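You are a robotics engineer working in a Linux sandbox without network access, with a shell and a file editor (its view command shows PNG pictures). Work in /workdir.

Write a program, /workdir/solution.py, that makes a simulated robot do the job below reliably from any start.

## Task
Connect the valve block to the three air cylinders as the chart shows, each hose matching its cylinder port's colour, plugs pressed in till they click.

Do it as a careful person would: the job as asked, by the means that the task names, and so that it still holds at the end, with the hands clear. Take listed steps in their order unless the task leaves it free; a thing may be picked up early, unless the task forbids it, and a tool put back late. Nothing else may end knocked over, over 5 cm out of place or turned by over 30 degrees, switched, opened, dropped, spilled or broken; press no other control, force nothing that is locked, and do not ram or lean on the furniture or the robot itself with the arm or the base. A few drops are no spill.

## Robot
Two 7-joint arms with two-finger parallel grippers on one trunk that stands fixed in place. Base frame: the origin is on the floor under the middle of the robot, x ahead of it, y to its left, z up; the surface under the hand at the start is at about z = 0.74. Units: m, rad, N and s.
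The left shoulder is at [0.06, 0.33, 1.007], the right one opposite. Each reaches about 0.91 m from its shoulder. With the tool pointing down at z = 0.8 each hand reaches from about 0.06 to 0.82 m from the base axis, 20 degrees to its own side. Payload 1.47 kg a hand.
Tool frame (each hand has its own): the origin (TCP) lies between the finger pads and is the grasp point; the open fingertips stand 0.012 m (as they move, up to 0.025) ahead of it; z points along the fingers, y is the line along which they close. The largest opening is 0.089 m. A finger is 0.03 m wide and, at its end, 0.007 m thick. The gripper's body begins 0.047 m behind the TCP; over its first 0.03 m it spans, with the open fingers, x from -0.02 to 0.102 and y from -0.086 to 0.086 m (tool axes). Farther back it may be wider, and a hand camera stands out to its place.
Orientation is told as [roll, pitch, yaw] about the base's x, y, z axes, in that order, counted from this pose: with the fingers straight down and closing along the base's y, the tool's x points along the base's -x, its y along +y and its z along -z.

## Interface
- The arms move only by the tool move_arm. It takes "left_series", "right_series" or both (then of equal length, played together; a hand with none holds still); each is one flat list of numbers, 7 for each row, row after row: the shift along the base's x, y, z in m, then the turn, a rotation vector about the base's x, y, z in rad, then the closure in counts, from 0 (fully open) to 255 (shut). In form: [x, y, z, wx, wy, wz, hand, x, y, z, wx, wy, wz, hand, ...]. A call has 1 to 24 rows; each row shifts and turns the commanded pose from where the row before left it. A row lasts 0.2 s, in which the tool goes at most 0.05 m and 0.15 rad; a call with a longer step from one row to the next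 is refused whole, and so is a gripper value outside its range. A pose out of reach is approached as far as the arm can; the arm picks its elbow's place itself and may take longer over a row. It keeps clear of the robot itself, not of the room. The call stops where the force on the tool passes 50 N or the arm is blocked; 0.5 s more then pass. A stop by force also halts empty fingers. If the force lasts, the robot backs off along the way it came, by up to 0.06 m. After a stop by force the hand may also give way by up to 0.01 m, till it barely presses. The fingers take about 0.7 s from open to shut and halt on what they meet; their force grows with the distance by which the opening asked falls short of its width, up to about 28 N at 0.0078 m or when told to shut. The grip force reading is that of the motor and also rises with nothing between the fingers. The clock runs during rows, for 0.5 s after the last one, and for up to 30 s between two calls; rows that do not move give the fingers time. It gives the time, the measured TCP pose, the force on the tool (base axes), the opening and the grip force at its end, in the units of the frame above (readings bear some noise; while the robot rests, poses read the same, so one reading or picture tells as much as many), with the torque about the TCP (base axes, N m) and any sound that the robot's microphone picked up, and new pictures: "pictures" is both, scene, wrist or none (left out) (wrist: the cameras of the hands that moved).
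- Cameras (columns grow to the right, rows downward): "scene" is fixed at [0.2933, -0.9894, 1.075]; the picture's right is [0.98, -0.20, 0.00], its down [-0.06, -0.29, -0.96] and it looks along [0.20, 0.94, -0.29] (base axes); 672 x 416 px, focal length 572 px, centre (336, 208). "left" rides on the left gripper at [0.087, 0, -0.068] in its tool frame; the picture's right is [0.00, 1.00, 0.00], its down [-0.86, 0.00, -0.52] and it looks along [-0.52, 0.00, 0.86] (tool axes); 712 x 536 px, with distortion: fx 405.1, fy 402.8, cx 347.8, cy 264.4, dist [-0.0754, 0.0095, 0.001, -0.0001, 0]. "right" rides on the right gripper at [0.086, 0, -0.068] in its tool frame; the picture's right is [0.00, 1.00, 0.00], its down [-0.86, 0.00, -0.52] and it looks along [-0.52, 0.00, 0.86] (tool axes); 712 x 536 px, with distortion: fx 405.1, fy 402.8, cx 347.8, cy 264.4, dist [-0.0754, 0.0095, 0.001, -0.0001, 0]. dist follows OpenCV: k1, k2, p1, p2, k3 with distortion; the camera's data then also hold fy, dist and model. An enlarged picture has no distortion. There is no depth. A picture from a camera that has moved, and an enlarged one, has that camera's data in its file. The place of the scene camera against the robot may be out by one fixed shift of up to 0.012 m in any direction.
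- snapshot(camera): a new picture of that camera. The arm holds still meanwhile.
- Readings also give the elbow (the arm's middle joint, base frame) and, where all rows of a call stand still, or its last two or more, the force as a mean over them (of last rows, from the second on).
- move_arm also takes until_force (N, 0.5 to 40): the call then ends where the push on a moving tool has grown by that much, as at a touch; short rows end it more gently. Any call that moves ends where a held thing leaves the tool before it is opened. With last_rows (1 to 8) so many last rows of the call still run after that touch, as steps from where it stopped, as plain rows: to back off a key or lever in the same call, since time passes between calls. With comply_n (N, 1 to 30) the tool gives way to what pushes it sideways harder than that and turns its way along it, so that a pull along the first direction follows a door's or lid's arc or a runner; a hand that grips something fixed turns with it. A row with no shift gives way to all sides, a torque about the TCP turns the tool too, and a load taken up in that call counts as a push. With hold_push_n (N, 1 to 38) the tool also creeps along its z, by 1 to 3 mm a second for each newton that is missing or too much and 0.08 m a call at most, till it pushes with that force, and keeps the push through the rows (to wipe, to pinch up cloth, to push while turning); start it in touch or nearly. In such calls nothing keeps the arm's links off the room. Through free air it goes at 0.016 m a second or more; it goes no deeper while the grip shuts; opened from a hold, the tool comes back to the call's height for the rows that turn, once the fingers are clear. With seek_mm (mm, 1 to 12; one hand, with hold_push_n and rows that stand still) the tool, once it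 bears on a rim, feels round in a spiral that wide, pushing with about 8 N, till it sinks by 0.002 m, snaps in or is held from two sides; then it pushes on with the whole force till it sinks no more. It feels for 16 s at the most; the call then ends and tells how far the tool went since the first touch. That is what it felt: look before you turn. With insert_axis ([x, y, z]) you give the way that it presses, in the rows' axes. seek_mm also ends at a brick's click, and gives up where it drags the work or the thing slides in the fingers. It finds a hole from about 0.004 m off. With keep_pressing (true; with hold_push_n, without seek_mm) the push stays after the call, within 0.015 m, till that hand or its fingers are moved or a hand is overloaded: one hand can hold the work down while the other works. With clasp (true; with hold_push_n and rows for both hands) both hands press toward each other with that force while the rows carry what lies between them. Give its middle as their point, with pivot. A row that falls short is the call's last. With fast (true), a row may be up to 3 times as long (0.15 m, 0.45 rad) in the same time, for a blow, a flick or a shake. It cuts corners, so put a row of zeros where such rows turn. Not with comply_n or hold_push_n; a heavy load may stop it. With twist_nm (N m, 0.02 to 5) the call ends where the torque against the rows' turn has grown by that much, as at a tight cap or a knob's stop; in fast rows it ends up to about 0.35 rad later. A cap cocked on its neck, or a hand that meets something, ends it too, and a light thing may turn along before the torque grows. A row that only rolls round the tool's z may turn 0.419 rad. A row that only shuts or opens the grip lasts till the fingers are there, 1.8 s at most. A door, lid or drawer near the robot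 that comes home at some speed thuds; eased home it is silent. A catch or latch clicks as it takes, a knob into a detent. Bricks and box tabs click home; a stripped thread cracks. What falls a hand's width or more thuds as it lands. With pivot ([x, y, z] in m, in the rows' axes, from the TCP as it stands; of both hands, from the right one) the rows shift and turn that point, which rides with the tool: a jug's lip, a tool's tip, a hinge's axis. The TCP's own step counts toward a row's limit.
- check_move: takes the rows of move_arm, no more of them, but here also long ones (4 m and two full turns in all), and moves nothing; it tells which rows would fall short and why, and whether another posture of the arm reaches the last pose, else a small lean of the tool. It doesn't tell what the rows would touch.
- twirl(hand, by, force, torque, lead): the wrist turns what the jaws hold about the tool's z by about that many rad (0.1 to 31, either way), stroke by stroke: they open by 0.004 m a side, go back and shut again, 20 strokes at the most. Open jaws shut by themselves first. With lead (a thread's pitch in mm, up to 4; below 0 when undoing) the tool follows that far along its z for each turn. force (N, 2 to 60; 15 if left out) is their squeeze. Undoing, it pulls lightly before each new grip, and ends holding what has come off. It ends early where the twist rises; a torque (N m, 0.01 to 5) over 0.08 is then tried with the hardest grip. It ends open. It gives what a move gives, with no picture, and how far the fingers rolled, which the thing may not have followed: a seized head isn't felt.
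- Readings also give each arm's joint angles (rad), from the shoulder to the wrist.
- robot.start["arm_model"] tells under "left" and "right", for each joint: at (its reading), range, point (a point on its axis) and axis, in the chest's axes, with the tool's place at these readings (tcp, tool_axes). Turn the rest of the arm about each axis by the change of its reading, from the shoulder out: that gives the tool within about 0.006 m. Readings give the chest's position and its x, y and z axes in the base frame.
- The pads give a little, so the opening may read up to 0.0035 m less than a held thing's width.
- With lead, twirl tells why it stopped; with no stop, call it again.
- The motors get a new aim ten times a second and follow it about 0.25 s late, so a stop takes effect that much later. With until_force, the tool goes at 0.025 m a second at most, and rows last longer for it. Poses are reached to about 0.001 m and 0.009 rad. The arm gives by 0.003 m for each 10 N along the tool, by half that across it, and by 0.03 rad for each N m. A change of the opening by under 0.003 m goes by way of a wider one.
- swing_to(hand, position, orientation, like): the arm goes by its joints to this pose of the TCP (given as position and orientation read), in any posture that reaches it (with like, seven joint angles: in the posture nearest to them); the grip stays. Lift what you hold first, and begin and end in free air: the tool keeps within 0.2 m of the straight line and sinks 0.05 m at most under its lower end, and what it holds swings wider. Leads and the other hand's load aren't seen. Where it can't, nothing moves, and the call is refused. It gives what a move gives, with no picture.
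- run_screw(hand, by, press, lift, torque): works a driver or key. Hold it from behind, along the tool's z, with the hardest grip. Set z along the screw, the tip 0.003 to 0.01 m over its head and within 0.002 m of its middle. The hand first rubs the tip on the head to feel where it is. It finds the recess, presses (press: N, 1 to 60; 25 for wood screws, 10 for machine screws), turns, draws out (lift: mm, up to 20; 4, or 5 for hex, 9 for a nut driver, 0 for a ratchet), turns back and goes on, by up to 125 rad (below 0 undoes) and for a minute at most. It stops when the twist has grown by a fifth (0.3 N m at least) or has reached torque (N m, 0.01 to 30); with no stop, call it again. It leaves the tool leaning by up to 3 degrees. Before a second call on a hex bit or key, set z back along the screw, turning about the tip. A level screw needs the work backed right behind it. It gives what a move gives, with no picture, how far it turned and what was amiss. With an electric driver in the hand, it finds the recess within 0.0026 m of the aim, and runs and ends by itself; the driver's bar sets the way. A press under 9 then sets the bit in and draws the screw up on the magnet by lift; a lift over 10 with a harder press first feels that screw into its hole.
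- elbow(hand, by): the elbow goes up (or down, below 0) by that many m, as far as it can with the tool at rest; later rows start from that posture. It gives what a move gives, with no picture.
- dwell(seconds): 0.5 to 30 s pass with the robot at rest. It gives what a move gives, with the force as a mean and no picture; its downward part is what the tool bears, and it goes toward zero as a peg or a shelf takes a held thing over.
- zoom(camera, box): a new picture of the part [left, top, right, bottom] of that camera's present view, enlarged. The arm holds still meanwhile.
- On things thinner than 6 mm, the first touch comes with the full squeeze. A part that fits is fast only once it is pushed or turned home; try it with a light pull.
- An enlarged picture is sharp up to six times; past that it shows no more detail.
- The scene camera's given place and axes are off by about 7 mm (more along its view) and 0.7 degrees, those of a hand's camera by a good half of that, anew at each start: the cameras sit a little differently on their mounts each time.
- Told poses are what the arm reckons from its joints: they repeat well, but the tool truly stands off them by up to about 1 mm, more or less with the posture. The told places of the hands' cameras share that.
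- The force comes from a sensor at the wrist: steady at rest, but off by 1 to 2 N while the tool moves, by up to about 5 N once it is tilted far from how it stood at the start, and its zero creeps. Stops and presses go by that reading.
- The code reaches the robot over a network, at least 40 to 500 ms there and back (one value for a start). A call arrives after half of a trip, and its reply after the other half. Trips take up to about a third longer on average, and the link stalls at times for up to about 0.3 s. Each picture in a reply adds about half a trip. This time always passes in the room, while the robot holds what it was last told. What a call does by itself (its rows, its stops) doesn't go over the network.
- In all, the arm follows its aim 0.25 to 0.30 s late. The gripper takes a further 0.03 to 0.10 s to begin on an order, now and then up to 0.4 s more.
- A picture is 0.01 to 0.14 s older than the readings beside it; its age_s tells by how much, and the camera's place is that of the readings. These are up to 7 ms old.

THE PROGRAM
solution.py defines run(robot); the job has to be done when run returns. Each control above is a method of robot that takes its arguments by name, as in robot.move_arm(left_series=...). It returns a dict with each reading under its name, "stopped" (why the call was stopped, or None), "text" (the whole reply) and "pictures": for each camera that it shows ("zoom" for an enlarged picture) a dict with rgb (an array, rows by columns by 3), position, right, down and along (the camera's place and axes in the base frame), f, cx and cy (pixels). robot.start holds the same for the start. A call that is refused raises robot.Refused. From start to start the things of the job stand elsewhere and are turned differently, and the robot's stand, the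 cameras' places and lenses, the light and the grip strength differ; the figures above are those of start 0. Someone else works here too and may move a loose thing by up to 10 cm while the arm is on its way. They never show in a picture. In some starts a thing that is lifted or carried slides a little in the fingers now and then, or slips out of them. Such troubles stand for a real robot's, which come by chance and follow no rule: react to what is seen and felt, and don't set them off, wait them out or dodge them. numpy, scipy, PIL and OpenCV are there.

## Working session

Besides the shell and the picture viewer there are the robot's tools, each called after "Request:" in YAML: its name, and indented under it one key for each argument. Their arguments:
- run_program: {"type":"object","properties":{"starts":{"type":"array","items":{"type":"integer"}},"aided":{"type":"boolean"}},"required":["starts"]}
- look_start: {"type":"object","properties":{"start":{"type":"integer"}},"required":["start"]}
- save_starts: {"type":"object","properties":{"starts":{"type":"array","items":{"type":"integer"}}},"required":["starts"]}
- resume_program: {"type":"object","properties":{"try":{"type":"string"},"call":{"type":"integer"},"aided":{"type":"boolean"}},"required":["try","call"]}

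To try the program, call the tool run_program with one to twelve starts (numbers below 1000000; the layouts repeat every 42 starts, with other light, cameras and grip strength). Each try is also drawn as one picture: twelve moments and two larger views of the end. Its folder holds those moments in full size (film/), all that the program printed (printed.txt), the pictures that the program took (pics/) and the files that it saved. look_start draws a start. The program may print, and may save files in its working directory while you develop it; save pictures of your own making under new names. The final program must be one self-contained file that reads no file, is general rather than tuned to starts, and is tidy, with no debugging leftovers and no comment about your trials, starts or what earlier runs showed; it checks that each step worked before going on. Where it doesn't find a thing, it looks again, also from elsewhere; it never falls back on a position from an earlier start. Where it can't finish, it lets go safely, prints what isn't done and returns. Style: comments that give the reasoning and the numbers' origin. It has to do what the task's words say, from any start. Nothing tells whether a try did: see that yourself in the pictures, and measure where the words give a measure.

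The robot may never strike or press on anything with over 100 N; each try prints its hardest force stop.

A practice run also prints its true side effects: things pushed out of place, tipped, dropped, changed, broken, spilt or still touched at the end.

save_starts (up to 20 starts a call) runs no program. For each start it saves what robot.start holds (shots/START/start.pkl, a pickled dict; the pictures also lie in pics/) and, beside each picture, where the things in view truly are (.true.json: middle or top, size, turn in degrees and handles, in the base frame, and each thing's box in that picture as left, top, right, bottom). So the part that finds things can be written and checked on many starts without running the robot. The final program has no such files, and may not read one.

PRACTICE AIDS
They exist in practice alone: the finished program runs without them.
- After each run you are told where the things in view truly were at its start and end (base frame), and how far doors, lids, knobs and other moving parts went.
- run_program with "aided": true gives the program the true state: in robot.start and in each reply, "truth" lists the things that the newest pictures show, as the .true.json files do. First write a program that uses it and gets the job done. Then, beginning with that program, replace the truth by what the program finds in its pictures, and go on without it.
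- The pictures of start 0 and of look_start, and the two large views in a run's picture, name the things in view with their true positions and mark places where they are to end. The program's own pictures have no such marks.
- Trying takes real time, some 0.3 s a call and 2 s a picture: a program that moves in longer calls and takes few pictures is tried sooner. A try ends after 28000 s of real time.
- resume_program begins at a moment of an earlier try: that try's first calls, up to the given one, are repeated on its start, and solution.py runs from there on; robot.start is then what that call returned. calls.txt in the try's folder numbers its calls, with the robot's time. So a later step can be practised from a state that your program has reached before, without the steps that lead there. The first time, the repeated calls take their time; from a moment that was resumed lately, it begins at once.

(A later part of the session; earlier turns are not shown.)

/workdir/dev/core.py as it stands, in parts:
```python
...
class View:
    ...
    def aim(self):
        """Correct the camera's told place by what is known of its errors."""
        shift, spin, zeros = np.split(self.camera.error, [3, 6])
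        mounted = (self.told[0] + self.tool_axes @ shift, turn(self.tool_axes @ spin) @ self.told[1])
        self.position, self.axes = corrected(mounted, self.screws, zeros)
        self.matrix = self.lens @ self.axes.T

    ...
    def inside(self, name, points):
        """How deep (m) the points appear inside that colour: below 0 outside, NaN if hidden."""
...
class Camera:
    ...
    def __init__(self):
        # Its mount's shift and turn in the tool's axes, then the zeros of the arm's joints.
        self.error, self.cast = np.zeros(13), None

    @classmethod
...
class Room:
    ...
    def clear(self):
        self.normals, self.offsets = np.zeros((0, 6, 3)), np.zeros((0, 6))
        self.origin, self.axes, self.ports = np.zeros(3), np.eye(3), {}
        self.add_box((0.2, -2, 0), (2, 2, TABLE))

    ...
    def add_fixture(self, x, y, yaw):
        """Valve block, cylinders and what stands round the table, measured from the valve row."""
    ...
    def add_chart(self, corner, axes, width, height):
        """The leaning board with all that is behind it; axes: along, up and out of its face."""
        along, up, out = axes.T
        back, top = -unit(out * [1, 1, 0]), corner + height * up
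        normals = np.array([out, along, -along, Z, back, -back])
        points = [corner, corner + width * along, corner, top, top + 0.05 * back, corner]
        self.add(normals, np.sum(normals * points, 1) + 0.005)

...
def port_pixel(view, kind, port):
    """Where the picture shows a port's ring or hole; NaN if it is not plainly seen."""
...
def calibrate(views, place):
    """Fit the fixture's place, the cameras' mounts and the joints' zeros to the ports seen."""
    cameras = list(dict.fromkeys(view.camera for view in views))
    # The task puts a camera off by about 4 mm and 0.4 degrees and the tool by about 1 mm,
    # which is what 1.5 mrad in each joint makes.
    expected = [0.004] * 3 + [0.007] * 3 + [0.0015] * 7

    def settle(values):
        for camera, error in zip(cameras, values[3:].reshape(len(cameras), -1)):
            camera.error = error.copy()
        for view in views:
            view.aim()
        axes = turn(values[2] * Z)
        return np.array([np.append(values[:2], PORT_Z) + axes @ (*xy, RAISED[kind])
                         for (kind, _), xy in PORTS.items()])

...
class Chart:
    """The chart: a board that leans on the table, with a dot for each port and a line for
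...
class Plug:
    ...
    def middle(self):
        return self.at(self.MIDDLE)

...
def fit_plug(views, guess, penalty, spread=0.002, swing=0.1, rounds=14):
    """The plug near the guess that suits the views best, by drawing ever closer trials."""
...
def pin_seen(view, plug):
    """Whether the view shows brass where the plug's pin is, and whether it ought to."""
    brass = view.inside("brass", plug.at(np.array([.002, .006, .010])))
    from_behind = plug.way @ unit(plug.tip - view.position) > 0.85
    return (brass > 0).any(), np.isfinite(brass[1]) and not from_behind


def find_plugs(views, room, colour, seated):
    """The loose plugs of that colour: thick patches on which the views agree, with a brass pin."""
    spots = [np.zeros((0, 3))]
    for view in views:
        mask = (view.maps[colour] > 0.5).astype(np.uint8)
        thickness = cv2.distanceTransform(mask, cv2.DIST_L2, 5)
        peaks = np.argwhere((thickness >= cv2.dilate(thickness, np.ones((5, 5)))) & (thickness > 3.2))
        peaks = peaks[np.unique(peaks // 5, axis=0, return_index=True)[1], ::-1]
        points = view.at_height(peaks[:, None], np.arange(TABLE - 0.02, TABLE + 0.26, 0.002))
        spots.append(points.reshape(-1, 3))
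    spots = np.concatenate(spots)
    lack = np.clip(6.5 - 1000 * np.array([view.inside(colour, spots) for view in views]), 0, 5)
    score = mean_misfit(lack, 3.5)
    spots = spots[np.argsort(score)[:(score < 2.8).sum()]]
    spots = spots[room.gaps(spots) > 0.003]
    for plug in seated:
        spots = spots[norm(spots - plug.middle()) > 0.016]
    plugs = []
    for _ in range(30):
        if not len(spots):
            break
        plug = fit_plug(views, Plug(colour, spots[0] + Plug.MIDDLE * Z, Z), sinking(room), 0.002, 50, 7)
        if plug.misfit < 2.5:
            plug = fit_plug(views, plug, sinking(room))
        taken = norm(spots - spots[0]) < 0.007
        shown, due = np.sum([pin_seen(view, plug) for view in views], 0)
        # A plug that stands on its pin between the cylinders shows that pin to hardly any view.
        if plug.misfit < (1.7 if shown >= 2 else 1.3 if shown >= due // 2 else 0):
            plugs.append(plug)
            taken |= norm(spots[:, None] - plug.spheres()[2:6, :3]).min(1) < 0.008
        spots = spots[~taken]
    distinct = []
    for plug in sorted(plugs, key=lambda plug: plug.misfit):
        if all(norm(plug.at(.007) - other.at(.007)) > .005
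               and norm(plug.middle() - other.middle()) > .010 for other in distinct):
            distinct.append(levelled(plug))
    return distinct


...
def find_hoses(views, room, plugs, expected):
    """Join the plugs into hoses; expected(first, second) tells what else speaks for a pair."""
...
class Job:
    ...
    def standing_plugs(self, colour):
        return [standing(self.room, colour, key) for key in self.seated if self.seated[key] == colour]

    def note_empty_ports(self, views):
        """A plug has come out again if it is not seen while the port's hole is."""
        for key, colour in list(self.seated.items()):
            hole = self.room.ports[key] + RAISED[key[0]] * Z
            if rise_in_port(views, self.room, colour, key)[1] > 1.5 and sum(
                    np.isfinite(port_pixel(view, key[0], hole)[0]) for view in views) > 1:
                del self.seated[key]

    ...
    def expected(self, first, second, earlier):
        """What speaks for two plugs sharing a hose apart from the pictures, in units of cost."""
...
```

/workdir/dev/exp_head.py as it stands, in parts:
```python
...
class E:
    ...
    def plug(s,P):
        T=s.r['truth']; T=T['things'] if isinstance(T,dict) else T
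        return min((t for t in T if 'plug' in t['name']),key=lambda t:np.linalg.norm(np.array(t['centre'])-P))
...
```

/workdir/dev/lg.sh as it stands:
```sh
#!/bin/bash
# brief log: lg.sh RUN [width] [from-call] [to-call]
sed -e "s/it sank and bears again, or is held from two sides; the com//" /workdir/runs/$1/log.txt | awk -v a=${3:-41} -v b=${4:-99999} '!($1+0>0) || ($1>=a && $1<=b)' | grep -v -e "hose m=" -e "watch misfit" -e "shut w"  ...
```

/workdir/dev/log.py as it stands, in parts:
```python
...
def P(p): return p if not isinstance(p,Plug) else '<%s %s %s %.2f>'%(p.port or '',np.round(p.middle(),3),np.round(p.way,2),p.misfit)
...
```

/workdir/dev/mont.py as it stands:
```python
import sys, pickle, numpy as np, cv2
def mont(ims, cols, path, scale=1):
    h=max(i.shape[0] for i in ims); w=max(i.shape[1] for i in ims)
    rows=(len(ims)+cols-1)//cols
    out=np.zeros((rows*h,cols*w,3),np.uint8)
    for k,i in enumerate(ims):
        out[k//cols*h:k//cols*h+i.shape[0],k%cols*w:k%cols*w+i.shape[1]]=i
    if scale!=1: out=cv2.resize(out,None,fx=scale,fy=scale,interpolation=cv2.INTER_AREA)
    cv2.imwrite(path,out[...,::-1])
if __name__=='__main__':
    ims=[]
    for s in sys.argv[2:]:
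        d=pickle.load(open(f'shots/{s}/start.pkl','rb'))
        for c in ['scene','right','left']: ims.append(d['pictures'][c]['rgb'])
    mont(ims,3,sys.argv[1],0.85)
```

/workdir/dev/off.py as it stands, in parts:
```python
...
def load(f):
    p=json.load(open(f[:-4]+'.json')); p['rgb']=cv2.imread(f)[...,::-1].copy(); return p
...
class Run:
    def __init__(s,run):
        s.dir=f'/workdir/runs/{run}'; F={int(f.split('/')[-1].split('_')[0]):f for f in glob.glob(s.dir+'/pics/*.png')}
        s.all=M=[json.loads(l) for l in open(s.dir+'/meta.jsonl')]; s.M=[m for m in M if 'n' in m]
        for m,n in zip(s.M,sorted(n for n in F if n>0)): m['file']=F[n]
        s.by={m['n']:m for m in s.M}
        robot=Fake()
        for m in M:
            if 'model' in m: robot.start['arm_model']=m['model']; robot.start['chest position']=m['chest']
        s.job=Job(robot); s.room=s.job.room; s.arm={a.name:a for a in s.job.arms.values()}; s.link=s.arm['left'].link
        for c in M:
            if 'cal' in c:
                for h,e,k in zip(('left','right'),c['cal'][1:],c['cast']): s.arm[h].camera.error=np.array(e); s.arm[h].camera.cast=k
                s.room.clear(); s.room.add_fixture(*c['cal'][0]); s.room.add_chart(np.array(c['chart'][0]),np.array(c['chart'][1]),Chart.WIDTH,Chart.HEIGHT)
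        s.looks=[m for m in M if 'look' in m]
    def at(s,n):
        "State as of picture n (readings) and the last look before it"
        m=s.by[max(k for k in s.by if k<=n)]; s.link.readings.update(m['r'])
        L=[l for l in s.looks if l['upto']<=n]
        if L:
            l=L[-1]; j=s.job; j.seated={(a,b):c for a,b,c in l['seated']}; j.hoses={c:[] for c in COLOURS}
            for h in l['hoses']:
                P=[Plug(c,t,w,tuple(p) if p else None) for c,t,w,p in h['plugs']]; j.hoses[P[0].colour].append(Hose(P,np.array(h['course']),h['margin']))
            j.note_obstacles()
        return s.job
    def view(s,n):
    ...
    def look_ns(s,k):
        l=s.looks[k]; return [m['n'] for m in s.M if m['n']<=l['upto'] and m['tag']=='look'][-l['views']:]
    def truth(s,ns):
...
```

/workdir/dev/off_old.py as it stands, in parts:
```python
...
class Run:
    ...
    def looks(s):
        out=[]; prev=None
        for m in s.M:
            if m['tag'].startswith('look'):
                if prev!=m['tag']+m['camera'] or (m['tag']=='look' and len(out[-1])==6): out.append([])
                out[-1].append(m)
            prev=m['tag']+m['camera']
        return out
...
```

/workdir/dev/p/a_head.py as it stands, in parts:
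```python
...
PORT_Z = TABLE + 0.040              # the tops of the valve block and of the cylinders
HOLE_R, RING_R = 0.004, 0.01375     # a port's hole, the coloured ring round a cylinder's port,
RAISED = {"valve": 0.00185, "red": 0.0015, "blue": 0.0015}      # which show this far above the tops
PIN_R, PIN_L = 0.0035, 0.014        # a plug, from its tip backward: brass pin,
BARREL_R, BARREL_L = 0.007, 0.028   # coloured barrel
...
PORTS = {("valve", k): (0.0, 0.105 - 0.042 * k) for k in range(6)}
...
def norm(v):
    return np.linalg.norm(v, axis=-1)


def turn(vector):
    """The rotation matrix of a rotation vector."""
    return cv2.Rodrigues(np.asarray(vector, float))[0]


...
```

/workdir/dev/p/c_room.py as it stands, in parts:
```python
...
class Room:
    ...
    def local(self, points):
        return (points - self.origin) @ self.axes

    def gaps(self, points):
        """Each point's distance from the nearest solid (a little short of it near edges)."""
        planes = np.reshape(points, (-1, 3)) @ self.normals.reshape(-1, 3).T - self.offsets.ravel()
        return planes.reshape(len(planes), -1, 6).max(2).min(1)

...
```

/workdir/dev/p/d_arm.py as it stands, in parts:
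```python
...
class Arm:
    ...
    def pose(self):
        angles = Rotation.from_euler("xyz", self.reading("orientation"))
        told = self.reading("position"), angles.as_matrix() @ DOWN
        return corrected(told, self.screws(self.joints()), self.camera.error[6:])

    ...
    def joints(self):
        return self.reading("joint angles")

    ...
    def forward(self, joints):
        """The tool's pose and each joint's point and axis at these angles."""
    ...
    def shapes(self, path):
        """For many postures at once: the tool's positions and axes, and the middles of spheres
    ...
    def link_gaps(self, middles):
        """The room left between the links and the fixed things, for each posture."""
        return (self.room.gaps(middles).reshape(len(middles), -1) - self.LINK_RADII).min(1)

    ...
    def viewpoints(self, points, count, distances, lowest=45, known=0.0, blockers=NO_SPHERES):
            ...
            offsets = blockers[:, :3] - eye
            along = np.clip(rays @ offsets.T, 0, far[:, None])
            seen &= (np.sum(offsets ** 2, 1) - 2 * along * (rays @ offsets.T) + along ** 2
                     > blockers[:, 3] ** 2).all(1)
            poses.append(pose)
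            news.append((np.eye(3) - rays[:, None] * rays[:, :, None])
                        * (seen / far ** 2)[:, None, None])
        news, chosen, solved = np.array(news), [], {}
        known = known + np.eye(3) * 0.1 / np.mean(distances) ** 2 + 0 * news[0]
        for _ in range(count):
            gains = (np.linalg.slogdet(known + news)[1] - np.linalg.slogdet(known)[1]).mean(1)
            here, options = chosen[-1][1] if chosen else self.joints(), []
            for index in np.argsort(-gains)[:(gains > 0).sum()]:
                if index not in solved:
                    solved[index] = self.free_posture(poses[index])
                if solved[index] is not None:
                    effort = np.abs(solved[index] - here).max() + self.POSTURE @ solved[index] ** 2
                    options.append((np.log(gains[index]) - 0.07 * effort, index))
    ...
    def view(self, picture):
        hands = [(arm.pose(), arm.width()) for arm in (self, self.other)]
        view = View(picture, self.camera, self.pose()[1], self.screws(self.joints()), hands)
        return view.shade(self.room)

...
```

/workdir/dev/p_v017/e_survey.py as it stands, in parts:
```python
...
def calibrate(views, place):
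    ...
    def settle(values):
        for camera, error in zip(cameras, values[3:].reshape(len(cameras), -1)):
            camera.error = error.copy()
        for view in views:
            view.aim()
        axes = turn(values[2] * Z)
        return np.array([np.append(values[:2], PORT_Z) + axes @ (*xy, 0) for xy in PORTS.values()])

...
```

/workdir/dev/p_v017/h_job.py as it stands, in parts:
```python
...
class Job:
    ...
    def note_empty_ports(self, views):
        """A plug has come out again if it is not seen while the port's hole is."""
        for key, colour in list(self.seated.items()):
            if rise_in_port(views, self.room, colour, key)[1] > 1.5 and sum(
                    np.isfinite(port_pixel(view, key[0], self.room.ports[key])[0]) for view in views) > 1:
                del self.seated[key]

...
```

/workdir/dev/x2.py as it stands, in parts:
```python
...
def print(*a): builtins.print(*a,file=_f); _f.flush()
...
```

```bash
cd /workdir/dev; sed -i 's/-e POSTURE/-e POSTURE -e REFUSED -e "^  *File" -e "~" -e "^    [a-z]"/' lg.sh; ./lg.sh 022_start5 150 42 480; echo; ./lg.sh 022_start24 150 42 480; echo;  ./lg.sh 022_start7 150 42 800
```

```text
 58 119.1 look blue
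 77 169.2 connect (6, (valve, 1))
 77 169.2 take_plug (right, < [ 0.47 -0.148 0.747] [-0.96 -0.29 -0. ] 0.56>, angle 56)
 87 200.0 press_in ((valve, 1), 20)
 99 218.2 PRESS right True depth 12.1 off along -1.6 across -0.1 Fend [ 2.5 1.7 -1.6] | 1/3 4/4 7/3 8/5 9/9 10/11 14/9S 14/-2
 105 227.2 look red
 125 267.4 connect (1, (red, 0))
 125 267.4 take_plug (right, < [ 0.478 -0.157 0.75 ] [-0.69 -0.71 -0.14] 0.68>, angle 56)
 135 295.6 press_in ((red, 0), 40)
 149 318.6 PRESS right True depth 11.9 off along -1.8 across 0.1 Fend [3.9 3.3 0.6] | -1/3 -0/5 5/3 6/6 7/8 7/9 8/11 13/10S 12/1
 155 330.3 connect (6, (valve, 2))
 155 330.3 take_plug (left, < [0.459 0.255 0.747] [-0.95 0.31 -0. ] 0.73>, angle 56)
 165 353.3 press_in ((valve, 2), 10)
 177 372.5 PRESS left True depth 12.4 off along -2.3 across 1.2 Fend [ 3.5 -2.8 -5.9] | 2/3 5/4 8/3 9/8 10/10 12/10 15/12S 14/-6
 183 381.9 look blue
 202 422.2 connect (1, (blue, 2))
 202 422.2 take_plug (left, < [0.476 0.29 0.75 ] [-0.64 0.76 -0.14] 0.74>, angle 56)
 214 455.9 press_in ((blue, 2), -40)
 226 476.9 PRESS left True depth 11.0 off along 0.3 across -0.1 Fend [ 3.2 -2. 1. ] | 1/1 4/3 7/3 8/6 9/8 10/10 13/8S 13/1
 232 488.0 look red
 254 550.1 connect (5, (valve, 5))
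 254 550.1 take_plug (right, < [ 0.464 -0.263 0.749] [-0.88 0.47 -0.05] 0.63>, angle 56)
 254 550.1 TROUBLE the right arm has no free way there
 254 550.1 look red
 265 570.3 connect (4, (valve, 5))
 265 570.3 take_plug (right, < [ 0.464 -0.263 0.749] [-0.88 0.47 -0.02] 0.64>, angle 56)
 275 598.8 press_in ((valve, 5), 10)
 286 616.8 PRESS right True depth 11.0 off along -1.2 across 0.2 Fend [ 2.5 1.4 -3.1] | 1/4 5/3 7/4 8/8 9/12 13/9S 12/-3
 292 626.0 look red
 312 668.4 connect (1, (red, 1))
 312 668.4 take_plug (right, < [ 0.47 -0.246 0.747] [-0.79 -0.62 -0. ] 0.66>, angle 56)
 322 698.3 press_in ((red, 1), 90)
 336 722.8 PRESS right True depth 12.9 off along -0.2 across -0.2 Fend [ 5.7 3. -1.1] | 1/2 4/4 7/4 8/6 8/7 9/11 14/9S 13/-1
 342 735.9 look blue
 364 775.0 connect (4, (valve, 0))
 364 775.0 take_plug (left, < [0.629 0.36 0.747] [-1. 0.02 -0. ] 0.75>, angle 62)
 366 785.5 TROUBLE the left arm was stopped on its way
 366 785.5 look blue
 368 788.8 STOP swing_to stopped (left hand): F passed its limit at 54 N [] [-2.3, -2.7, -8.2]
 369 791.2 STOP swing_to [heard: pop, thud] [-0.5, -0.3, 0.5]
 382 813.1 look red
 401 853.5 connect (1, (valve, 1))
 401 853.5 take_plug (right, < [ 0.728 -0.178 0.747] [-0.02 -1. -0. ] 0.51>, angle 68)
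 411 879.3 press_in ((valve, 1), -10)
 423 896.2 PRESS right True depth 11.8 off along -1.3 across 0.3 Fend [ 2.3 2.2 -3.1] | 0/3 3/3 6/4 8/7 9/10 9/12 13/11S 13/-3
 429 905.9 connect (5, (valve, 0))
 429 905.9 shift (blue, < [ 0.058 -1.103 0.897] [-0.99 -0.14 -0.04] 1.22>, 0.03)
 429 905.9 TROUBLE a blue hose cannot be reached
 429 905.9 look blue
 450 946.5 connect (5, (valve, 0))
 450 946.5 shift (blue, < [ 0.511 -0.494 0.988] [-0.36 -0.83 -0.43] 1.20>, 0.03)
 450 946.5 TROUBLE a blue hose cannot be reached
 450 946.5 look blue
 463 972.0 CRASH Traceback (most recent call last):
IndexError: index 0 is out of bounds for axis 0 with size 0


 58 97.9 look blue
 77 141.7 shift (blue, < [0.35 0.095 0.749] [-1. 0.08 -0.03] 0.86>, 0.2)
 83 168.1 lay_down (left)
 87 184.4 laid [0.573 0.3696 0.8217]
 88 184.4 connect (7, (valve, 1))
 88 184.4 take_plug (right, < [ 0.374 -0.292 0.75 ] [-0.96 0.26 -0.09] 0.84>, angle 56)
 96 201.3 press_in ((valve, 1), 10)
 103 212.4 PRESS right False depth -0.3 off along -2.5 across -1.2 Fend [-0.3 0.8 -0.8] | 0/5 1/8 -2/-1
 111 219.2 PRESS right False depth -1.3 off along -1.2 across -0.5 Fend [-0.1 -0.2 0.2] | 1/6 1/9 -1/0
 124 230.9 PRESS right True depth 12.7 off along -3.2 across -1.9 Fend [ 3.1 5.5 -8.3] | 2/1 5/3 8/4 9/7 10/10 13/8 15/12S 14/-8
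 130 239.3 look red
 149 272.5 connect (1, (red, 0))
 149 272.5 take_plug (right, < [ 0.42 -0.253 0.751] [-0.44 -0.87 -0.22] 0.72>, angle 56)
 160 297.4 press_in ((red, 0), 40)
 172 316.3 PRESS right True depth 11.1 off along -2.6 across -0.7 Fend [ 1.6 1.1 -0.4] | 2/3 2/5 6/5 9/5 10/7 11/10 14/9S 14/-0
 178 326.7 look blue
 190 349.0 STOP swing_to stopped (left hand): the arm was blocked; the commanded pose is now the measured one [] [0.9, 0.4, -0.2]
 200 370.8 connect (6, (valve, 2))
 200 370.8 take_plug (left, < [0.375 0.179 0.75 ] [-1. 0.05 -0.06] 0.97>, angle 56)
 210 398.5 press_in ((valve, 2), 20)
 221 414.6 PRESS left True depth 10.7 off along -2.4 across -0.2 Fend [ 2.4 -3.9 -6.9] | 1/4 5/4 8/5 9/8 10/11 13/9S 13/-7
 227 423.1 look blue
 246 459.3 connect (1, (blue, 2))
 246 459.3 take_plug (left, < [0.372 0.19 0.75 ] [-0.68 0.72 -0.11] 0.86>, angle 56)
 256 489.9 press_in ((blue, 2), -40)
 266 509.2 PRESS left False depth -0.1 off along -2.8 across -0.3 Fend [-0.2 0.3 -0.2] | 1/3 2/6 2/9 1/-0
 275 517.1 PRESS left False depth -1.9 off along -0.5 across 2.3 Fend [ 0.6 -1.2 1.8] | 1/4 1/7 1/10 1/2
 284 525.2 PRESS left False depth -0.6 off along -0.6 across -0.6 Fend [ 2.5 -1.7 -1.6] | 1/2 2/6 2/8 3/-2
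 293 533.4 PRESS left False depth -1.9 off along -1.7 across 1.2 Fend [-0.6 -0.4 -0.2] | 1/4 1/7 1/10 1/-0
 306 545.1 PRESS left True depth 11.6 off along -1.6 across -0.2 Fend [ 3.3 -3.2 0.2] | 2/3 5/4 8/4 8/7 9/9 10/12 14/9S 14/0
 312 555.9 look red
 327 579.7 CRASH Traceback (most recent call last):
IndexError: index 0 is out of bounds for axis 0 with size 0


 59 101.9 look blue
 79 148.2 connect (7, (valve, 1))
 79 148.2 take_plug (right, < [ 0.53 -0.192 0.747] [-0.96 0.27 -0. ] 0.67>, angle 56)
 88 174.8 press_in ((valve, 1), -10)
 101 190.8 PRESS right True depth 12.1 off along -1.0 across 0.2 Fend [ 3.3 3.1 -1. ] | 3/1 5/4 8/3 9/6 10/8 11/12 15/9S 15/-1
 107 198.9 look red
 129 241.7 connect (1, (red, 0))
 129 241.7 shift (red, < [0.628 0.011 0.749] [-0.41 -0.91 -0.06] 0.55>, 0.03)
 137 266.1 lay_down (right)
 142 278.4 laid [ 0.4725 -0.0767 0.8172]
 144 280.8 look red
 165 320.3 connect (1, (red, 0))
 165 320.3 take_plug (right, < [ 0.505 -0.127 0.747] [ 0.44 -0.9 0. ] 0.59>, angle 56)
 176 349.1 press_in ((red, 0), 40)
 190 370.1 PRESS right True depth 11.6 off along -0.6 across 0.5 Fend [3.4 1.8 2.2] | 2/3 4/4 7/3 8/6 9/8 9/10 10/11 14/10S 14/2
 196 380.6 connect (7, (valve, 2))
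 196 380.6 shift (blue, < [-0.082 -1.761 0.733] [-0.36 -0.92 -0.16] 1.26>, 0.03)
 196 380.6 TROUBLE a blue hose cannot be reached
 196 380.6 look blue
 211 407.0 connect (6, (valve, 2))
 211 407.0 take_plug (left, < [0.488 0.124 0.749] [-1. -0.05 -0.02] 0.73>, angle 62)
 219 430.9 press_in ((valve, 2), 20)
 228 443.4 PRESS left False depth -1.3 off along 0.4 across 1.7 Fend [ 1.4 -0.7 -0.8] | 1/4 1/7 0/-1
 236 449.9 PRESS left False depth -1.4 off along -2.0 across 2.5 Fend [ 0.4 -0.3 -1.4] | 1/4 1/9 -1/-1
 249 460.5 PRESS left True depth 10.7 off along -2.5 across 0.2 Fend [ 2.5 -1.7 -5. ] | 2/3 5/4 7/3 9/8 10/11 10/12 13/14S 12/-5
 255 468.8 look blue
 280 521.8 shift (blue, < [0.499 0.178 0.754] [-0.93 -0.08 -0.36] 0.57>, 0.2)
 287 550.2 lay_down (left)
 288 551.9 STOP swing_to stopped (left hand): F passed its limit at 54 N [] [4.8, -20.9, -10.5]
 288 551.9 TROUBLE the left arm was stopped on its way
 289 553.1 STOP move_arm stopped in row 1 (left hand): F changed by as much as was asked [] [2.6, -11.4, -6.1]
 290 558.6 STOP move_arm stopped in row 7 (left hand): F changed by as much as was asked [] [0.7, -3.2, 0.9]
 292 561.9 look blue
 316 610.9 connect (1, (blue, 2))
 316 610.9 take_plug (left, < [0.481 0.107 0.75 ] [0.84 0.52 0.11] 0.58>, angle 56)
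 324 639.1 press_in ((blue, 2), -10)
 336 657.4 PRESS left True depth 11.7 off along -1.2 across -0.7 Fend [ 3.9 -2.1 0.3] | 3/1 6/2 7/3 8/6 9/8 10/10 14/8S 14/0
 342 668.0 look red
 361 697.8 connect (4, (valve, 5))
 361 697.8 take_plug (right, < [ 0.583 -0.237 0.747] [-0.9 -0.43 -0. ] 0.55>, angle 56)
 369 715.8 press_in ((valve, 5), 30)
 381 731.8 PRESS right True depth 12.5 off along -1.2 across 0.3 Fend [ 3.1 2.1 -2.5] | 2/3 5/4 7/3 9/6 10/8 11/12 15/10S 14/-2
 387 739.9 look red
 402 762.3 connect (1, (red, 1))
 402 762.3 take_plug (right, < [ 0.609 -0.271 0.747] [-0.32 -0.95 -0. ] 0.55>, angle 56)
 412 780.8 press_in ((red, 1), 80)
 429 805.8 PRESS right True depth 13.0 off along -2.0 across 0.1 Fend [3.6 2.1 0.8] | 3/3 3/5 9/3 9/5 10/8 11/10 12/12 16/11S 16/1
 435 817.4 look blue
 462 863.9 connect (4, (valve, 0))
 462 863.9 take_plug (left, < [0.543 0.26 0.747] [-0.96 -0.29 -0. ] 0.59>, angle 56)
 474 891.2 press_in ((valve, 0), -10)
 488 909.8 PRESS left True depth 12.5 off along -0.9 across -0.0 Fend [ 3.8 -2.1 -2.6] | 3/1 5/4 8/3 9/7 10/10 11/12 15/10S 14/-3
 494 918.0 look blue
 521 966.7 connect (1, (blue, 1))
 521 966.7 take_plug (left, < [0.521 0.312 0.748] [-0.8 0.59 -0.04] 0.79>, angle 56)
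 530 987.3 press_in ((blue, 1), -80)
 544 1008.1 PRESS left False depth 1.2 off along -1.1 across -0.7 Fend [ 4.3 -1.2 -1. ] | 3/2 4/6 4/8 4/-1
 557 1019.1 PRESS left False depth -1.4 off along -1.2 across -0.4 Fend [ 0.4 -0.3 0. ] | 1/4 1/7 1/10 1/0
 570 1029.5 PRESS left True depth 12.2 off along -0.0 across -0.6 Fend [ 4.8 -2.2 -1.5] | 3/2 5/2 9/4 9/6 10/8 11/12 15/9S 15/-2
 576 1040.0 look red
 601 1079.7 connect (3, (red, 2))
 601 1079.7 take_plug (right, < [ 0.586 -0.332 0.749] [-0.95 -0.31 -0.03] 0.58>, angle 56)
 601 1079.7 TROUBLE the right arm has no free way there
 601 1079.7 look red
 623 1119.8 connect (3, (red, 2))
 623 1119.8 take_plug (right, < [ 0.586 -0.331 0.747] [-0.95 -0.31 -0. ] 0.52>, angle 56)
 630 1140.3 press_in ((red, 2), 70)
 639 1157.1 PRESS right False depth 0.3 off along -3.4 across 1.1 Fend [0.2 0. 0.3] | 1/3 2/6 2/9 2/0
 653 1168.6 PRESS right True depth 12.5 off along -1.5 across 0.5 Fend [4. 1.6 0.7] | 1/3 2/6 7/3 8/5 9/8 10/10 10/12 14/10S 14/1
 659 1179.0 look red
 679 1211.8 connect (1, (valve, 4))
 679 1211.8 shift (red, < [ 0.718 -0.219 0.747] [-0.67 -0.74 -0. ] 0.53>, 0.03)
 687 1235.7 lay_down (right)
 691 1246.1 laid [ 0.5684 -0.1642 0.8185]
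 692 1246.1 look red
 711 1275.8 connect (1, (valve, 4))
 711 1275.8 take_plug (right, < [ 0.573 -0.164 0.747] [-1. -0.09 -0. ] 0.52>, angle 56)
 721 1298.9 press_in ((valve, 4), -20)
 735 1320.3 PRESS right True depth 12.7 off along -1.1 across -0.5 Fend [ 5. 3.9 -4.1] | 4/-0 5/2 8/3 10/5 11/7 12/10 15/9S 15/-4
 741 1328.3 look blue
 771 1382.3 connect (3, (blue, 0))
 771 1382.3 take_plug (left, < [ 0.088 -0.214 0.965] [-0.87 -0.47 -0.11] 1.20>, angle 56)
 775 1401.4 TROUBLE the robot found no way there for the left arm
 775 1401.4 look blue
 800 1447.2 connect (2, (blue, 0))
 800 1447.2 shift (blue, < [0.664 0.449 0.747] [-0.99 -0.11 0. ] 0.61>, 0.03)
```

```bash
cd /workdir/dev; cat > t27.py <<'E'
from off import *
for run,a,b in[('022_start5',360,369),('022_start11',326,329),('022_start11',438,440),('022_start34',433,436),('022_start24',188,191),('022_start7',287,288)]:
    r=Run(run); print(run,'origin',r.room.origin); 
    for m in r.all:
        if 'swing' in m and a<=m.get('call',0)<=b:
            h=m['swing']['hand']; arm=r.arm[h]; r.at(m['call']); like=np.array(m['swing']['like']); q1=np.array(m['q1'])
            r.link.readings['left_joint angles'],r.link.readings['right_joint angles']=m['q0']
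            (p,A),pts,_=arm.forward(q1); (pl,Al),_,_=arm.forward(like); S=arm.shapes(q1)
            print(' ',m['call'],h,m['tag'],'goal',np.round(r.room.local(pl),2),'at',np.round(r.room.local(p),2),'z',np.round(A[:,2],1),'q1',np.round(q1,1),'like',np.round(like,1),'elbow',np.round(pts[3],2),'wrist',np.round(pts[5],2),'gap %.3f link %.3f'%(arm.gaps(*S)[0],arm.link_gaps(S[2])[0]))
E
python3 t27.py | sed 's/  */ /g'
```

```text
022_start5 origin [0.5281 0.044 0. ]
 360 left look goal [ 0. -0.22 0.97] at [ 0.01 -0.22 0.97] z [ 0.3 -0.1 -0.9] q1 [ 0.9 0.6 -0.1 1.4 -0.2 0.9 0.5] like [ 0.9 0.6 -0.1 1.4 -0.2 0.9 0.5] elbow [0.18 0.17 1.23] wrist [ 0.41 -0.09 1.18] gap 0.124 link 0.320
 362 left look goal [-0.11 -0.22 0.92] at [-0.11 -0.22 0.92] z [ 0.6 0.2 -0.8] q1 [ 1.2 0.5 -0.1 1.6 -0.7 1.1 1. ] like [ 1.2 0.5 -0.1 1.6 -0.7 1.1 1. ] elbow [0.13 0.16 1.24] wrist [ 0.27 -0.14 1.13] gap 0.026 link 0.240
 363 left look goal [-0.12 -0.29 0.88] at [-0.12 -0.29 0.88] z [ 0.9 0.2 -0.4] q1 [ 1.5 0.8 -0.2 1.4 -1.1 1.2 1.3] like [ 1.5 0.8 -0.2 1.4 -1.1 1.2 1.3] elbow [0.09 0.08 1.17] wrist [ 0.2 -0.22 1.02] gap 0.071 link 0.171
 365 left take_plug goal [-0.09 -0.15 0.97] at [-0.09 -0.15 0.97] z [ 0.7 0.4 -0.5] q1 [ 1.3 0.5 -0.1 1.7 -1. 1.4 1.1] like [ 1.3 0.5 -0.1 1.7 -1. 1.4 1.1] elbow [0.12 0.16 1.25] wrist [ 0.25 -0.14 1.13] gap 0.042 link 0.237
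 366 left take_plug goal [0.01 0.28 0.87] at [-0. 0.26 0.86] z [-0.4 0.3 -0.8] q1 [ 0.2 0.5 -0. 1.7 -0.3 1.5 0.2] like [ 0.2 0.5 -0. 1.7 -0.2 1.4 0.2] elbow [0.24 0.3 1.24] wrist [0.57 0.24 1.11] gap 0.089 link 0.192
 367 left look goal [0.05 0.3 0.93] at [0.04 0.28 0.9 ] z [-0.3 0.5 -0.8] q1 [ 0.2 0.5 0. 1.5 -0.4 1.6 -0.1] like [ 0.2 0.5 -0. 1.5 -0.3 1.5 -0.1] elbow [0.25 0.29 1.23] wrist [0.58 0.21 1.14] gap 0.114 link 0.223
 368 left look goal [0.12 0.34 1.07] at [0.03 0.28 0.9 ] z [-0.4 0.5 -0.8] q1 [ 0.2 0.6 0. 1.5 -0.5 1.6 -0.2] like [-0.4 0.4 0.1 1.2 0.5 1.6 -0.4] elbow [0.26 0.28 1.22] wrist [0.59 0.21 1.12] gap 0.100 link 0.210
 369 left look goal [0.21 0.39 1.07] at [0.21 0.39 1.07] z [ 0.1 0. -1. ] q1 [-0.1 0.8 -0.1 0.7 0. 1.6 1. ] like [-0.1 0.8 -0. 0.6 0. 1.6 1.1] elbow [0.3 0.36 1.18] wrist [0.62 0.42 1.3 ] gap 0.105 link 0.164
022_start11 origin [ 0.5276 -0.1055 0. ]
 327 left measure goal [0.13 0.24 0.83] at [0.12 0.23 0.85] z [ 0.2 -1. -0.1] q1 [-0.2 0.8 0.2 1.8 1.5 1.2 -1.4] like [-0.2 0.8 0.2 1.8 1.6 1.2 -1.4] elbow [0.3 0.37 1.18] wrist [0.56 0.35 0.94] gap 0.049 link 0.050
 328 left measure goal [0.14 0.26 0.85] at [0.14 0.25 0.85] z [ 0.2 -1. -0.2] q1 [-0.2 0.8 0.2 1.7 1.4 1.2 -1.7] like [-0.2 0.8 0.2 1.7 1.4 1.2 -1.7] elbow [0.3 0.37 1.17] wrist [0.58 0.36 0.96] gap 0.051 link 0.051
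022_start11 origin [ 0.5276 -0.1055 0. ]
 438 left look goal [-0.08 0.13 1. ] at [-0.08 0.13 1. ] z [ 0.5 -0.4 -0.8] q1 [ 0.6 -0.3 0.1 2.5 -0.1 0.2 0.3] like [ 0.6 -0.3 0. 2.5 -0.1 0.2 0.3] elbow [0.03 0.34 1.3 ] wrist [0.28 0.16 1.14] gap 0.076 link 0.076
 439 left look goal [-0.16 0.35 1.12] at [-0.1 0.3 1.09] z [ 0.4 -0.1 -0.9] q1 [ 0.4 -0.6 0. 2.4 -0. 0.9 0.1] like [ 0.2 -0.8 -0. 2.3 0. 1.3 -0. ] elbow [-0.06 0.38 1.27] wrist [0.27 0.25 1.28] gap 0.044 link 0.044
 440 left look goal [-0.23 0.47 1.1 ] at [-0.23 0.47 1.1 ] z [ 0. -0. -1.] q1 [-0.1 -0.8 -0. 2.3 -0. 1.6 -0.1] like [-0.1 -0.8 -0. 2.3 -0. 1.6 -0.1] elbow [-0.11 0.31 1.25] wrist [0.22 0.35 1.35] gap 0.067 link 0.081
022_start34 origin [ 0.5279 -0.1046 0. ]
 434 left measure goal [0.13 0.24 0.83] at [0.12 0.24 0.86] z [ 0.2 -1. -0.2] q1 [-0.2 0.7 0.2 1.8 1.5 1.3 -1.3] like [-0.2 0.8 0.2 1.8 1.6 1.2 -1.4] elbow [0.29 0.37 1.19] wrist [0.56 0.35 0.96] gap 0.052 link 0.052
 435 left measure goal [0.14 0.26 0.85] at [0.14 0.25 0.85] z [ 0.2 -1. -0.2] q1 [-0.2 0.8 0.2 1.7 1.4 1.2 -1.6] like [-0.2 0.8 0.2 1.7 1.4 1.2 -1.7] elbow [0.3 0.36 1.18] wrist [0.58 0.36 0.97] gap 0.057 link 0.057
 436 left measure goal [0.12 0.24 0.85] at [0.12 0.24 0.85] z [ 0.3 -0.9 -0.3] q1 [-0.1 0.6 0.1 1.9 1.7 1.1 -2.1] like [-0.1 0.6 0.1 1.9 1.7 1.1 -2.1] elbow [0.27 0.34 1.22] wrist [0.53 0.32 0.97] gap 0.072 link 0.075
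022_start24 origin [ 0.4284 -0.0532 0. ]
 188 left look goal [-0.1 0.32 1.06] at [-0.1 0.32 1.06] z [ 0.6 -0.2 -0.7] q1 [ 0.2 -1.4 -0. 3. 0.1 0.9 0.1] like [ 0.2 -1.4 -0. 3. 0.1 0.9 0.1] elbow [-0.22 0.39 1.1 ] wrist [0.12 0.33 1.19] gap 0.085 link 0.085
 190 left look goal [-0.11 -0.08 1. ] at [-0.09 0.28 1.07] z [ 0.5 -0.2 -0.9] q1 [ 0.4 -1.1 -0. 2.7 -0. 1. 0.3] like [ 1.5 0.4 -0.1 1.6 -0.8 1.6 1.2] elbow [-0.16 0.43 1.18] wrist [0.16 0.3 1.25] gap 0.045 link 0.045
 191 left look goal [-0.05 0.24 1.07] at [-0.05 0.24 1.07] z [ 0.4 0.2 -0.9] q1 [ 0.5 -0.7 0.2 2.5 -0.4 1.1 1. ] like [ 0.5 -0.7 0.2 2.5 -0.4 1.1 1. ] elbow [-0.07 0.39 1.27] wrist [0.21 0.19 1.27] gap 0.083 link 0.083
022_start7 origin [0.578 0.0452 0. ]
 288 left lay_down goal [-0.02 0.34 0.94] at [-0.02 0.16 0.92] z [-0.2 0.1 -1. ] q1 [ 0.3 0.3 -0.1 1.7 0. 1.3 2.6] like [ 0. 0.4 -0.1 1.6 -0.1 1.4 2.8] elbow [0.2 0.29 1.27] wrist [0.53 0.2 1.18] gap 0.110 link 0.277
```

```bash
cd /workdir/dev; rm -rf p_v022; cp -r p p_v022; cp core.py core_v022.py; python3 - <<'E'
import re
def sub(f,a,b,n=1):
    s=open(f).read(); assert s.count(a)>=1,(f,a); s=s.replace(a,b) if n==0 else s.replace(a,b,n); open(f,'w').write(s)
sub('p/a_head.py','''HOLE_R, RING_R = 0.004, 0.01375     # a port's hole, the coloured ring round a cylinder's port,
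RAISED = {"valve": 0.00185, "red": 0.0015, "blue": 0.0015}      # which show this far above the tops
''','''HOLE_R, RING_R = 0.004, 0.01375     # a port's hole, the coloured ring round a cylinder's port
''')
sub('p/b_view.py','''        shift, spin, zeros = np.split(self.camera.error, [3, 6])
        mounted = (self.told[0] + self.tool_axes @ shift, turn(self.tool_axes @ spin) @ self.told[1])
''','''        shift, spin, zeros, rise = np.split(self.camera.error, [3, 6, 13])
        mounted = (self.told[0] + self.tool_axes @ shift + rise * Z,
                   turn(self.tool_axes @ spin) @ self.told[1])
''')
sub('p/b_view.py','''        # Its mount's shift and turn in the tool's axes, then the zeros of the arm's joints.
        self.error, self.cast = np.zeros(13), None
''','''        # Its mount's shift and turn in the tool's axes, the zeros of the arm's seven joints, and
        # an error in height that the camera's told place has and the tool's has not.
        self.error, self.cast = np.zeros(14), None
''')
sub('p/d_arm.py','self.camera.error[6:]','self.camera.error[6:13]',0)
sub('p/e_survey.py','''[0.007] * 3 + [0.0015] * 7
''','''[0.007] * 3 + [0.0015] * 7 + [0.003]
''')
sub('p/e_survey.py','''np.array([np.append(values[:2], PORT_Z) + axes @ (*xy, RAISED[kind])
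                         for (kind, _), xy in PORTS.items()])''','''np.array([np.append(values[:2], PORT_Z) + axes @ (*xy, 0) for xy in PORTS.values()])''')
sub('p/h_job.py','''            hole = self.room.ports[key] + RAISED[key[0]] * Z
''','')
sub('p/h_job.py','port_pixel(view, key[0], hole)[0])','port_pixel(view, key[0], self.room.ports[key])[0])')
sub('p/f_plugs.py','''    spots = np.concatenate(spots)
    lack''','''    spots = np.concatenate(spots)
    spots = spots[(np.abs(room.local(spots)[:, :2] - (0.15, 0)) < (0.4, 0.7)).all(1)]   # this table
    lack''')
sub('p/f_plugs.py','''        # A plug that stands on its pin between the cylinders shows that pin to hardly any view.
        if plug.misfit < (1.7 if shown >= 2 else 1.3 if shown >= due // 2 else 0):
''','''        # A plug that stands on its pin between the cylinders shows that pin to hardly any view;
        # then three views have to agree on the barrel.
        barrel = sum(view.inside(colour, plug.middle()) > 0.003 for view in views)
        if plug.misfit < (1.7 if shown >= 2 else 1.3 if shown >= due // 2 and barrel >= 3 else 0):
''')
sub('p/f_plugs.py','''norm(plug.middle() - other.middle()) > .010 for other in distinct):''','''norm(plug.middle() - other.middle()) > .010 for other in seated + distinct):''')
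sub('p/d_arm.py','''        known = known + np.eye(3) * 0.1 / np.mean(distances) ** 2 + 0 * news[0]
        for _ in range(count):''','''        known = known + np.eye(3) * 0.1 / np.mean(distances) ** 2 + np.zeros((len(points), 1, 1))
        for _ in range(count if poses else 0):''')
# offline replay: recalibrate old runs
sub('off.py','''        s.looks=[m for m in M if 'look' in m]
''','''        s.looks=[m for m in M if 'look' in m]
        if len(s.arm['left'].camera.error)==13:
            import os
            c=[c for c in M if 'cal' in c][-1]; f=s.dir+'/cal14.pkl'
            for a in s.arm.values(): a.camera.error=np.zeros(14)
            if not os.path.exists(f):
                place=calibrate([s.view(m['n']) for m in s.M if m['tag']=='survey'][2:],np.array(c['cal'][0])); pickle.dump((place,[a.camera.error for a in s.arm.values()]),open(f,'wb'))
            place,E=pickle.load(open(f,'rb'))
            for a,e in zip(s.arm.values(),E): a.camera.error=e
            s.room.clear(); s.room.add_fixture(*place); s.room.add_chart(np.array(c['chart'][0]),np.array(c['chart'][1]),Chart.WIDTH,Chart.HEIGHT)
''')
E
./mk.sh 80; cat > t28.py <<'E'
"replay every look with the present finder"
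from off import *
for run in sys.argv[1:]:
    R=Run(run); print(run,np.round(R.room.origin,4),*[np.round(a.camera.error[13]*1e3,1) for a in R.arm.values()]); dz=[]
    for k,l in enumerate(R.looks[:14]):
        ns=R.look_ns(k)[:6]; job=R.at(l['upto']); col=l['look']; V=[R.view(n) for n in ns]; T=[t for t in R.truth(R.look_ns(k)) if t.colour==col]
        seated=job.standing_plugs(col); P=find_plugs(V,job.room,col,seated)
        H=find_hoses(V,job.room,seated+P[:7-len(seated)],lambda a,b:job.expected(a,b,[]))
        miss=[np.round(job.room.local(t.at(.021)),2).tolist() for t in T if min([norm(p.at(.021)-t.at(.021)) for p in P+seated]+[9])>0.006]
        for p in P:
            f=fit_plug(V,p,lambda t,w:0); t=min(T,key=lambda t:norm(f.at(.021)-t.at(.021)),default=None)
            if t is not None and norm(f.at(.021)-t.at(.021))<0.005: dz.append(f.at(.021)-t.at(.021))
        print('  ',l['upto'],col,len(seated),len(P),'|',' '.join('%s%d:%.0f'%('S'*len(h.ports),len(h.plugs),h.margin) for h in H),'| pinless',[np.round(job.room.local(p.middle()),2).tolist() for p in P if sum(pin_seen(v,p)[0] for v in V)<2],'missed',miss,flush=True)
    print('  err',np.round(np.mean(dz,0)*1e3,1),np.round(np.std(dz,0)*1e3,1))
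E
export OMP_NUM_THREADS=1 OPENBLAS_NUM_THREADS=1; (timeout 560 python3 t28.py 022_start34 022_start5 022_start11 022_start3 > /tmp/a.txt 2>&1 &  timeout 560 python3 t28.py 022_start7 022_start24 022_start22 022_start41 > /tmp/b.txt 2>&1; wait); cat /tmp/a.txt /tmp/b.txt
```

```text
1867 core.py
022_start34 [ 0.5282 -0.1044  0.    ] -1.7 -2.7
   60 red 0 6 | 2:29 2:30 2:29 | pinless [] missed []
   80 blue 0 6 | 2:24 2:24 2:29 | pinless [] missed []
   137 red 1 4 | S1:2465 2:30 2:30 | pinless [] missed [[0.21, -0.1, 0.75]]
   178 red 1 4 | S1:2598 2:30 2:30 | pinless [] missed [[0.21, -0.1, 0.75]]
   214 red 1 4 | S1:2471 2:30 2:30 | pinless [] missed [[0.21, -0.1, 0.75]]
   255 red 1 4 | S1:1633 2:29 2:29 | pinless [] missed [[0.21, -0.1, 0.75]]
   284 red 0 5 | 2:30 2:30 1:125 | pinless [] missed [[0.21, -0.1, 0.75]]
   332 red 1 4 | S2:23 1:14 2:14 | pinless [] missed [[0.21, -0.1, 0.75]]
   363 red 1 4 | S2:24 2:24 1:261 | pinless [] missed [[0.21, -0.1, 0.75]]
   392 red 1 4 | S2:24 1:260 2:23 | pinless [] missed [[0.21, -0.1, 0.75]]
   423 red 1 4 | S2:24 2:23 1:226 | pinless [] missed [[0.21, -0.1, 0.75]]
   506 blue 1 5 | S2:23 2:24 2:30 | pinless [] missed []
   557 red 2 3 | SS2:24 1:204 2:24 | pinless [] missed [[0.21, -0.1, 0.75]]
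   606 red 3 2 | SS2:23 S2:24 1:123 | pinless [] missed [[0.21, -0.1, 0.75]]
  err [ 0.2  0.  -1.2] [0.7 0.4 0.7]
022_start5 [0.5282 0.044  0.    ] -1.1 -3.1
   58 red 0 6 | 2:30 2:30 2:30 | pinless [] missed []
   77 blue 0 6 | 2:30 2:22 2:30 | pinless [] missed []
   125 red 1 5 | S2:24 2:30 2:17 | pinless [] missed []
   202 blue 1 6 | S2:24 2:13 2:30 1:13 | pinless [] missed []
   253 red 2 4 | SS2:24 2:30 2:28 | pinless [] missed []
   265 red 2 4 | SS2:24 2:30 2:28 | pinless [] missed []
   312 red 3 3 | SS2:24 S2:24 2:30 | pinless [] missed []
   364 blue 2 4 | SS2:26 2:30 2:30 | pinless [] missed []
   382 blue 2 4 | SS2:38 2:30 2:27 | pinless [] missed []
   401 red 3 3 | S2:24 SS2:24 2:30 | pinless [] missed []
   450 blue 2 4 | SS2:36 2:30 2:30 | pinless [] missed []
  err [ 0.9 -1.2 -0.5] [0.7 0.4 0.4]
022_start11 [ 0.5278 -0.1055  0.    ] -1.9 -3.5
   60 red 0 6 | 2:30 2:30 1:5571 1:1294 | pinless [] missed []
   79 blue 0 7 | 2:30 2:30 2:29 1:29 | pinless [] missed []
   136 red 1 4 | S1:5332 2:30 2:30 | pinless [] missed [[-0.12, -0.01, 0.52]]
   163 red 1 4 | S1:4320 2:30 2:29 | pinless [] missed [[-0.12, -0.01, 0.52]]
   190 red 1 4 | S1:6183 2:29 2:29 | pinless [] missed [[-0.12, -0.01, 0.52]]
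   211 red 1 4 | S1:6755 2:30 2:30 | pinless [] missed [[-0.12, -0.01, 0.52]]
   245 red 0 5 | 2:31 2:30 1:1217 | pinless [] missed [[-0.16, -0.45, 0.48], [-0.16, -0.46, 0.48]]
   266 red 0 5 | 2:30 2:30 1:1125 | pinless [] missed [[-0.16, -0.46, 0.48]]
   316 red 1 4 | S2:23 2:30 1:2815 | pinless [] missed [[-0.16, -0.46, 0.48]]
   395 blue 1 5 | S2:24 2:30 2:30 | pinless [] missed []
   458 red 2 3 | SS2:24 2:30 1:2542 | pinless [] missed [[-0.16, -0.46, 0.48]]
   483 red 2 3 | SS2:24 2:30 1:1383 | pinless [] missed [[-0.16, -0.46, 0.48]]
   534 red 3 2 | SS2:23 S2:23 1:2304 | pinless [] missed [[-0.16, -0.46, 0.48]]
  err [-0.2 -0.8 -0.8] [0.5 0.4 0.3]
022_start3 [ 0.5785 -0.0037  0.    ] -2.1 -2.6
   59 red 0 6 | 2:30 2:30 2:38 | pinless [] missed []
   73 blue 0 6 | 2:31 2:30 2:30 | pinless [] missed []
   120 red 1 5 | S2:24 2:40 2:29 | pinless [] missed []
   153 red 1 5 | S2:34 2:29 2:30 | pinless [] missed []
  err [ 1.   1.4 -0.4] [0.4 0.4 0.2]
022_start7 [0.5782 0.0453 0.    ] -1.8 -2.5
   59 red 0 6 | 2:30 2:30 2:29 | pinless [] missed []
   79 blue 0 6 | 2:30 2:30 1:314 1:314 | pinless [] missed []
   129 red 1 6 | S2:24 2:31 2:30 1:1605 | pinless [] missed []
   165 red 1 5 | S2:23 2:30 2:30 | pinless [] missed []
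   211 blue 0 6 | 2:30 2:29 2:16 | pinless [] missed []
   280 blue 1 5 | S1:834 2:29 2:31 1:834 | pinless [] missed []
   316 blue 1 5 | S2:3 2:30 2:30 | pinless [] missed [[-0.0, 0.02, 0.79]]
   361 red 2 4 | SS2:23 2:30 2:31 | pinless [] missed []
   402 red 3 3 | SS2:52 S2:23 2:30 | pinless [] missed []
   462 blue 2 4 | S1:492 S1:492 2:29 2:30 | pinless [] missed [[-0.0, 0.02, 0.79]]
   521 blue 3 3 | S1:447 S1:447 S2:24 2:30 | pinless [] missed [[-0.0, 0.02, 0.79]]
   601 red 4 2 | SS2:21 SS2:35 2:30 | pinless [] missed []
   623 red 4 2 | SS2:25 SS2:33 2:31 | pinless [] missed []
   679 red 5 1 | SS2:26 SS2:31 S2:22 | pinless [] missed []
  err [ 0.3  0.2 -0.5] [0.4 0.4 0.3]
022_start24 [ 0.4284 -0.0532  0.    ] -2.7 -1.5
   58 red 0 6 | 2:30 2:23 2:25 | pinless [] missed []
   77 blue 0 5 | 2:29 2:30 1:1074 | pinless [] missed [[-0.16, 0.07, 0.73]]
   149 red 1 5 | S2:23 2:30 2:24 | pinless [] missed []
   200 blue 0 6 | 1:3 1:3 2:27 2:29 | pinless [] missed []
   246 blue 1 5 | S2:22 2:24 2:18 | pinless [] missed []
  err [0.3 1.2 0.3] [1.  0.5 0.7]
022_start22 [0.5284 0.0959 0.    ] -1.5 -2.4
   54 red 0 6 | 2:30 2:30 2:30 | pinless [] missed []
   67 blue 0 6 | 2:30 2:30 2:30 | pinless [] missed []
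   115 red 1 5 | S2:24 2:30 2:30 | pinless [] missed []
   208 blue 1 5 | S2:24 2:30 2:30 | pinless [] missed []
   259 red 2 4 | SS2:24 2:30 2:30 | pinless [] missed []
   296 red 2 4 | S1:1016 S1:321 2:30 2:22 | pinless [] missed []
   328 red 2 3 | SS2:22 1:997 2:24 | pinless [] missed [[-0.14, -0.3, 0.66]]
   382 red 3 2 | SS2:1 S1:1000 1:2724 1:1 | pinless [[0.17, 0.11, 0.8]] missed [[-0.13, -0.08, 0.55]]
   408 red 3 2 | SS2:22 S1:658 2:23 | pinless [] missed [[-0.13, -0.08, 0.55]]
   435 red 3 3 | SS2:2 S1:945 2:23 1:2 | pinless [[0.17, 0.09, 0.8]] missed [[-0.13, -0.08, 0.55]]
   465 red 3 3 | SS2:9 S1:869 2:24 1:9 | pinless [[0.17, 0.09, 0.81]] missed [[-0.13, -0.08, 0.55]]
   491 red 3 2 | SS2:23 S1:808 2:21 | pinless [] missed [[-0.13, -0.08, 0.55]]
   526 red 2 2 | SS2:21 1:1683 1:2437 | pinless [] missed [[-0.14, -0.26, 0.5]]
   587 red 3 2 | SS2:22 S1:694 2:23 | pinless [] missed [[-0.14, -0.05, 0.56]]
numpy/_core/fromnumeric.py:3860: RuntimeWarning: Mean of empty slice.
  return _methods._mean(a, axis=axis, dtype=dtype,
numpy/_core/_methods.py:144: RuntimeWarning: invalid value encountered in scalar divide
  ret = ret.dtype.type(ret / rcount)
numpy/_core/_methods.py:222: RuntimeWarning: Degrees of freedom <= 0 for slice
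  ret = _var(a, axis=axis, dtype=dtype, out=out, ddof=ddof,
numpy/_core/_methods.py:180: RuntimeWarning: invalid value encountered in divide
  arrmean = um.true_divide(arrmean, div, out=arrmean,
numpy/_core/_methods.py:214: RuntimeWarning: invalid value encountered in scalar divide
  ret = ret.dtype.type(ret / rcount)
  err [ 0.7  0.3 -0.4] [0.6 0.9 0.6]
022_start41 [0.4276 0.0441 0.    ] -0.8 -1.8
  err nan nan
```

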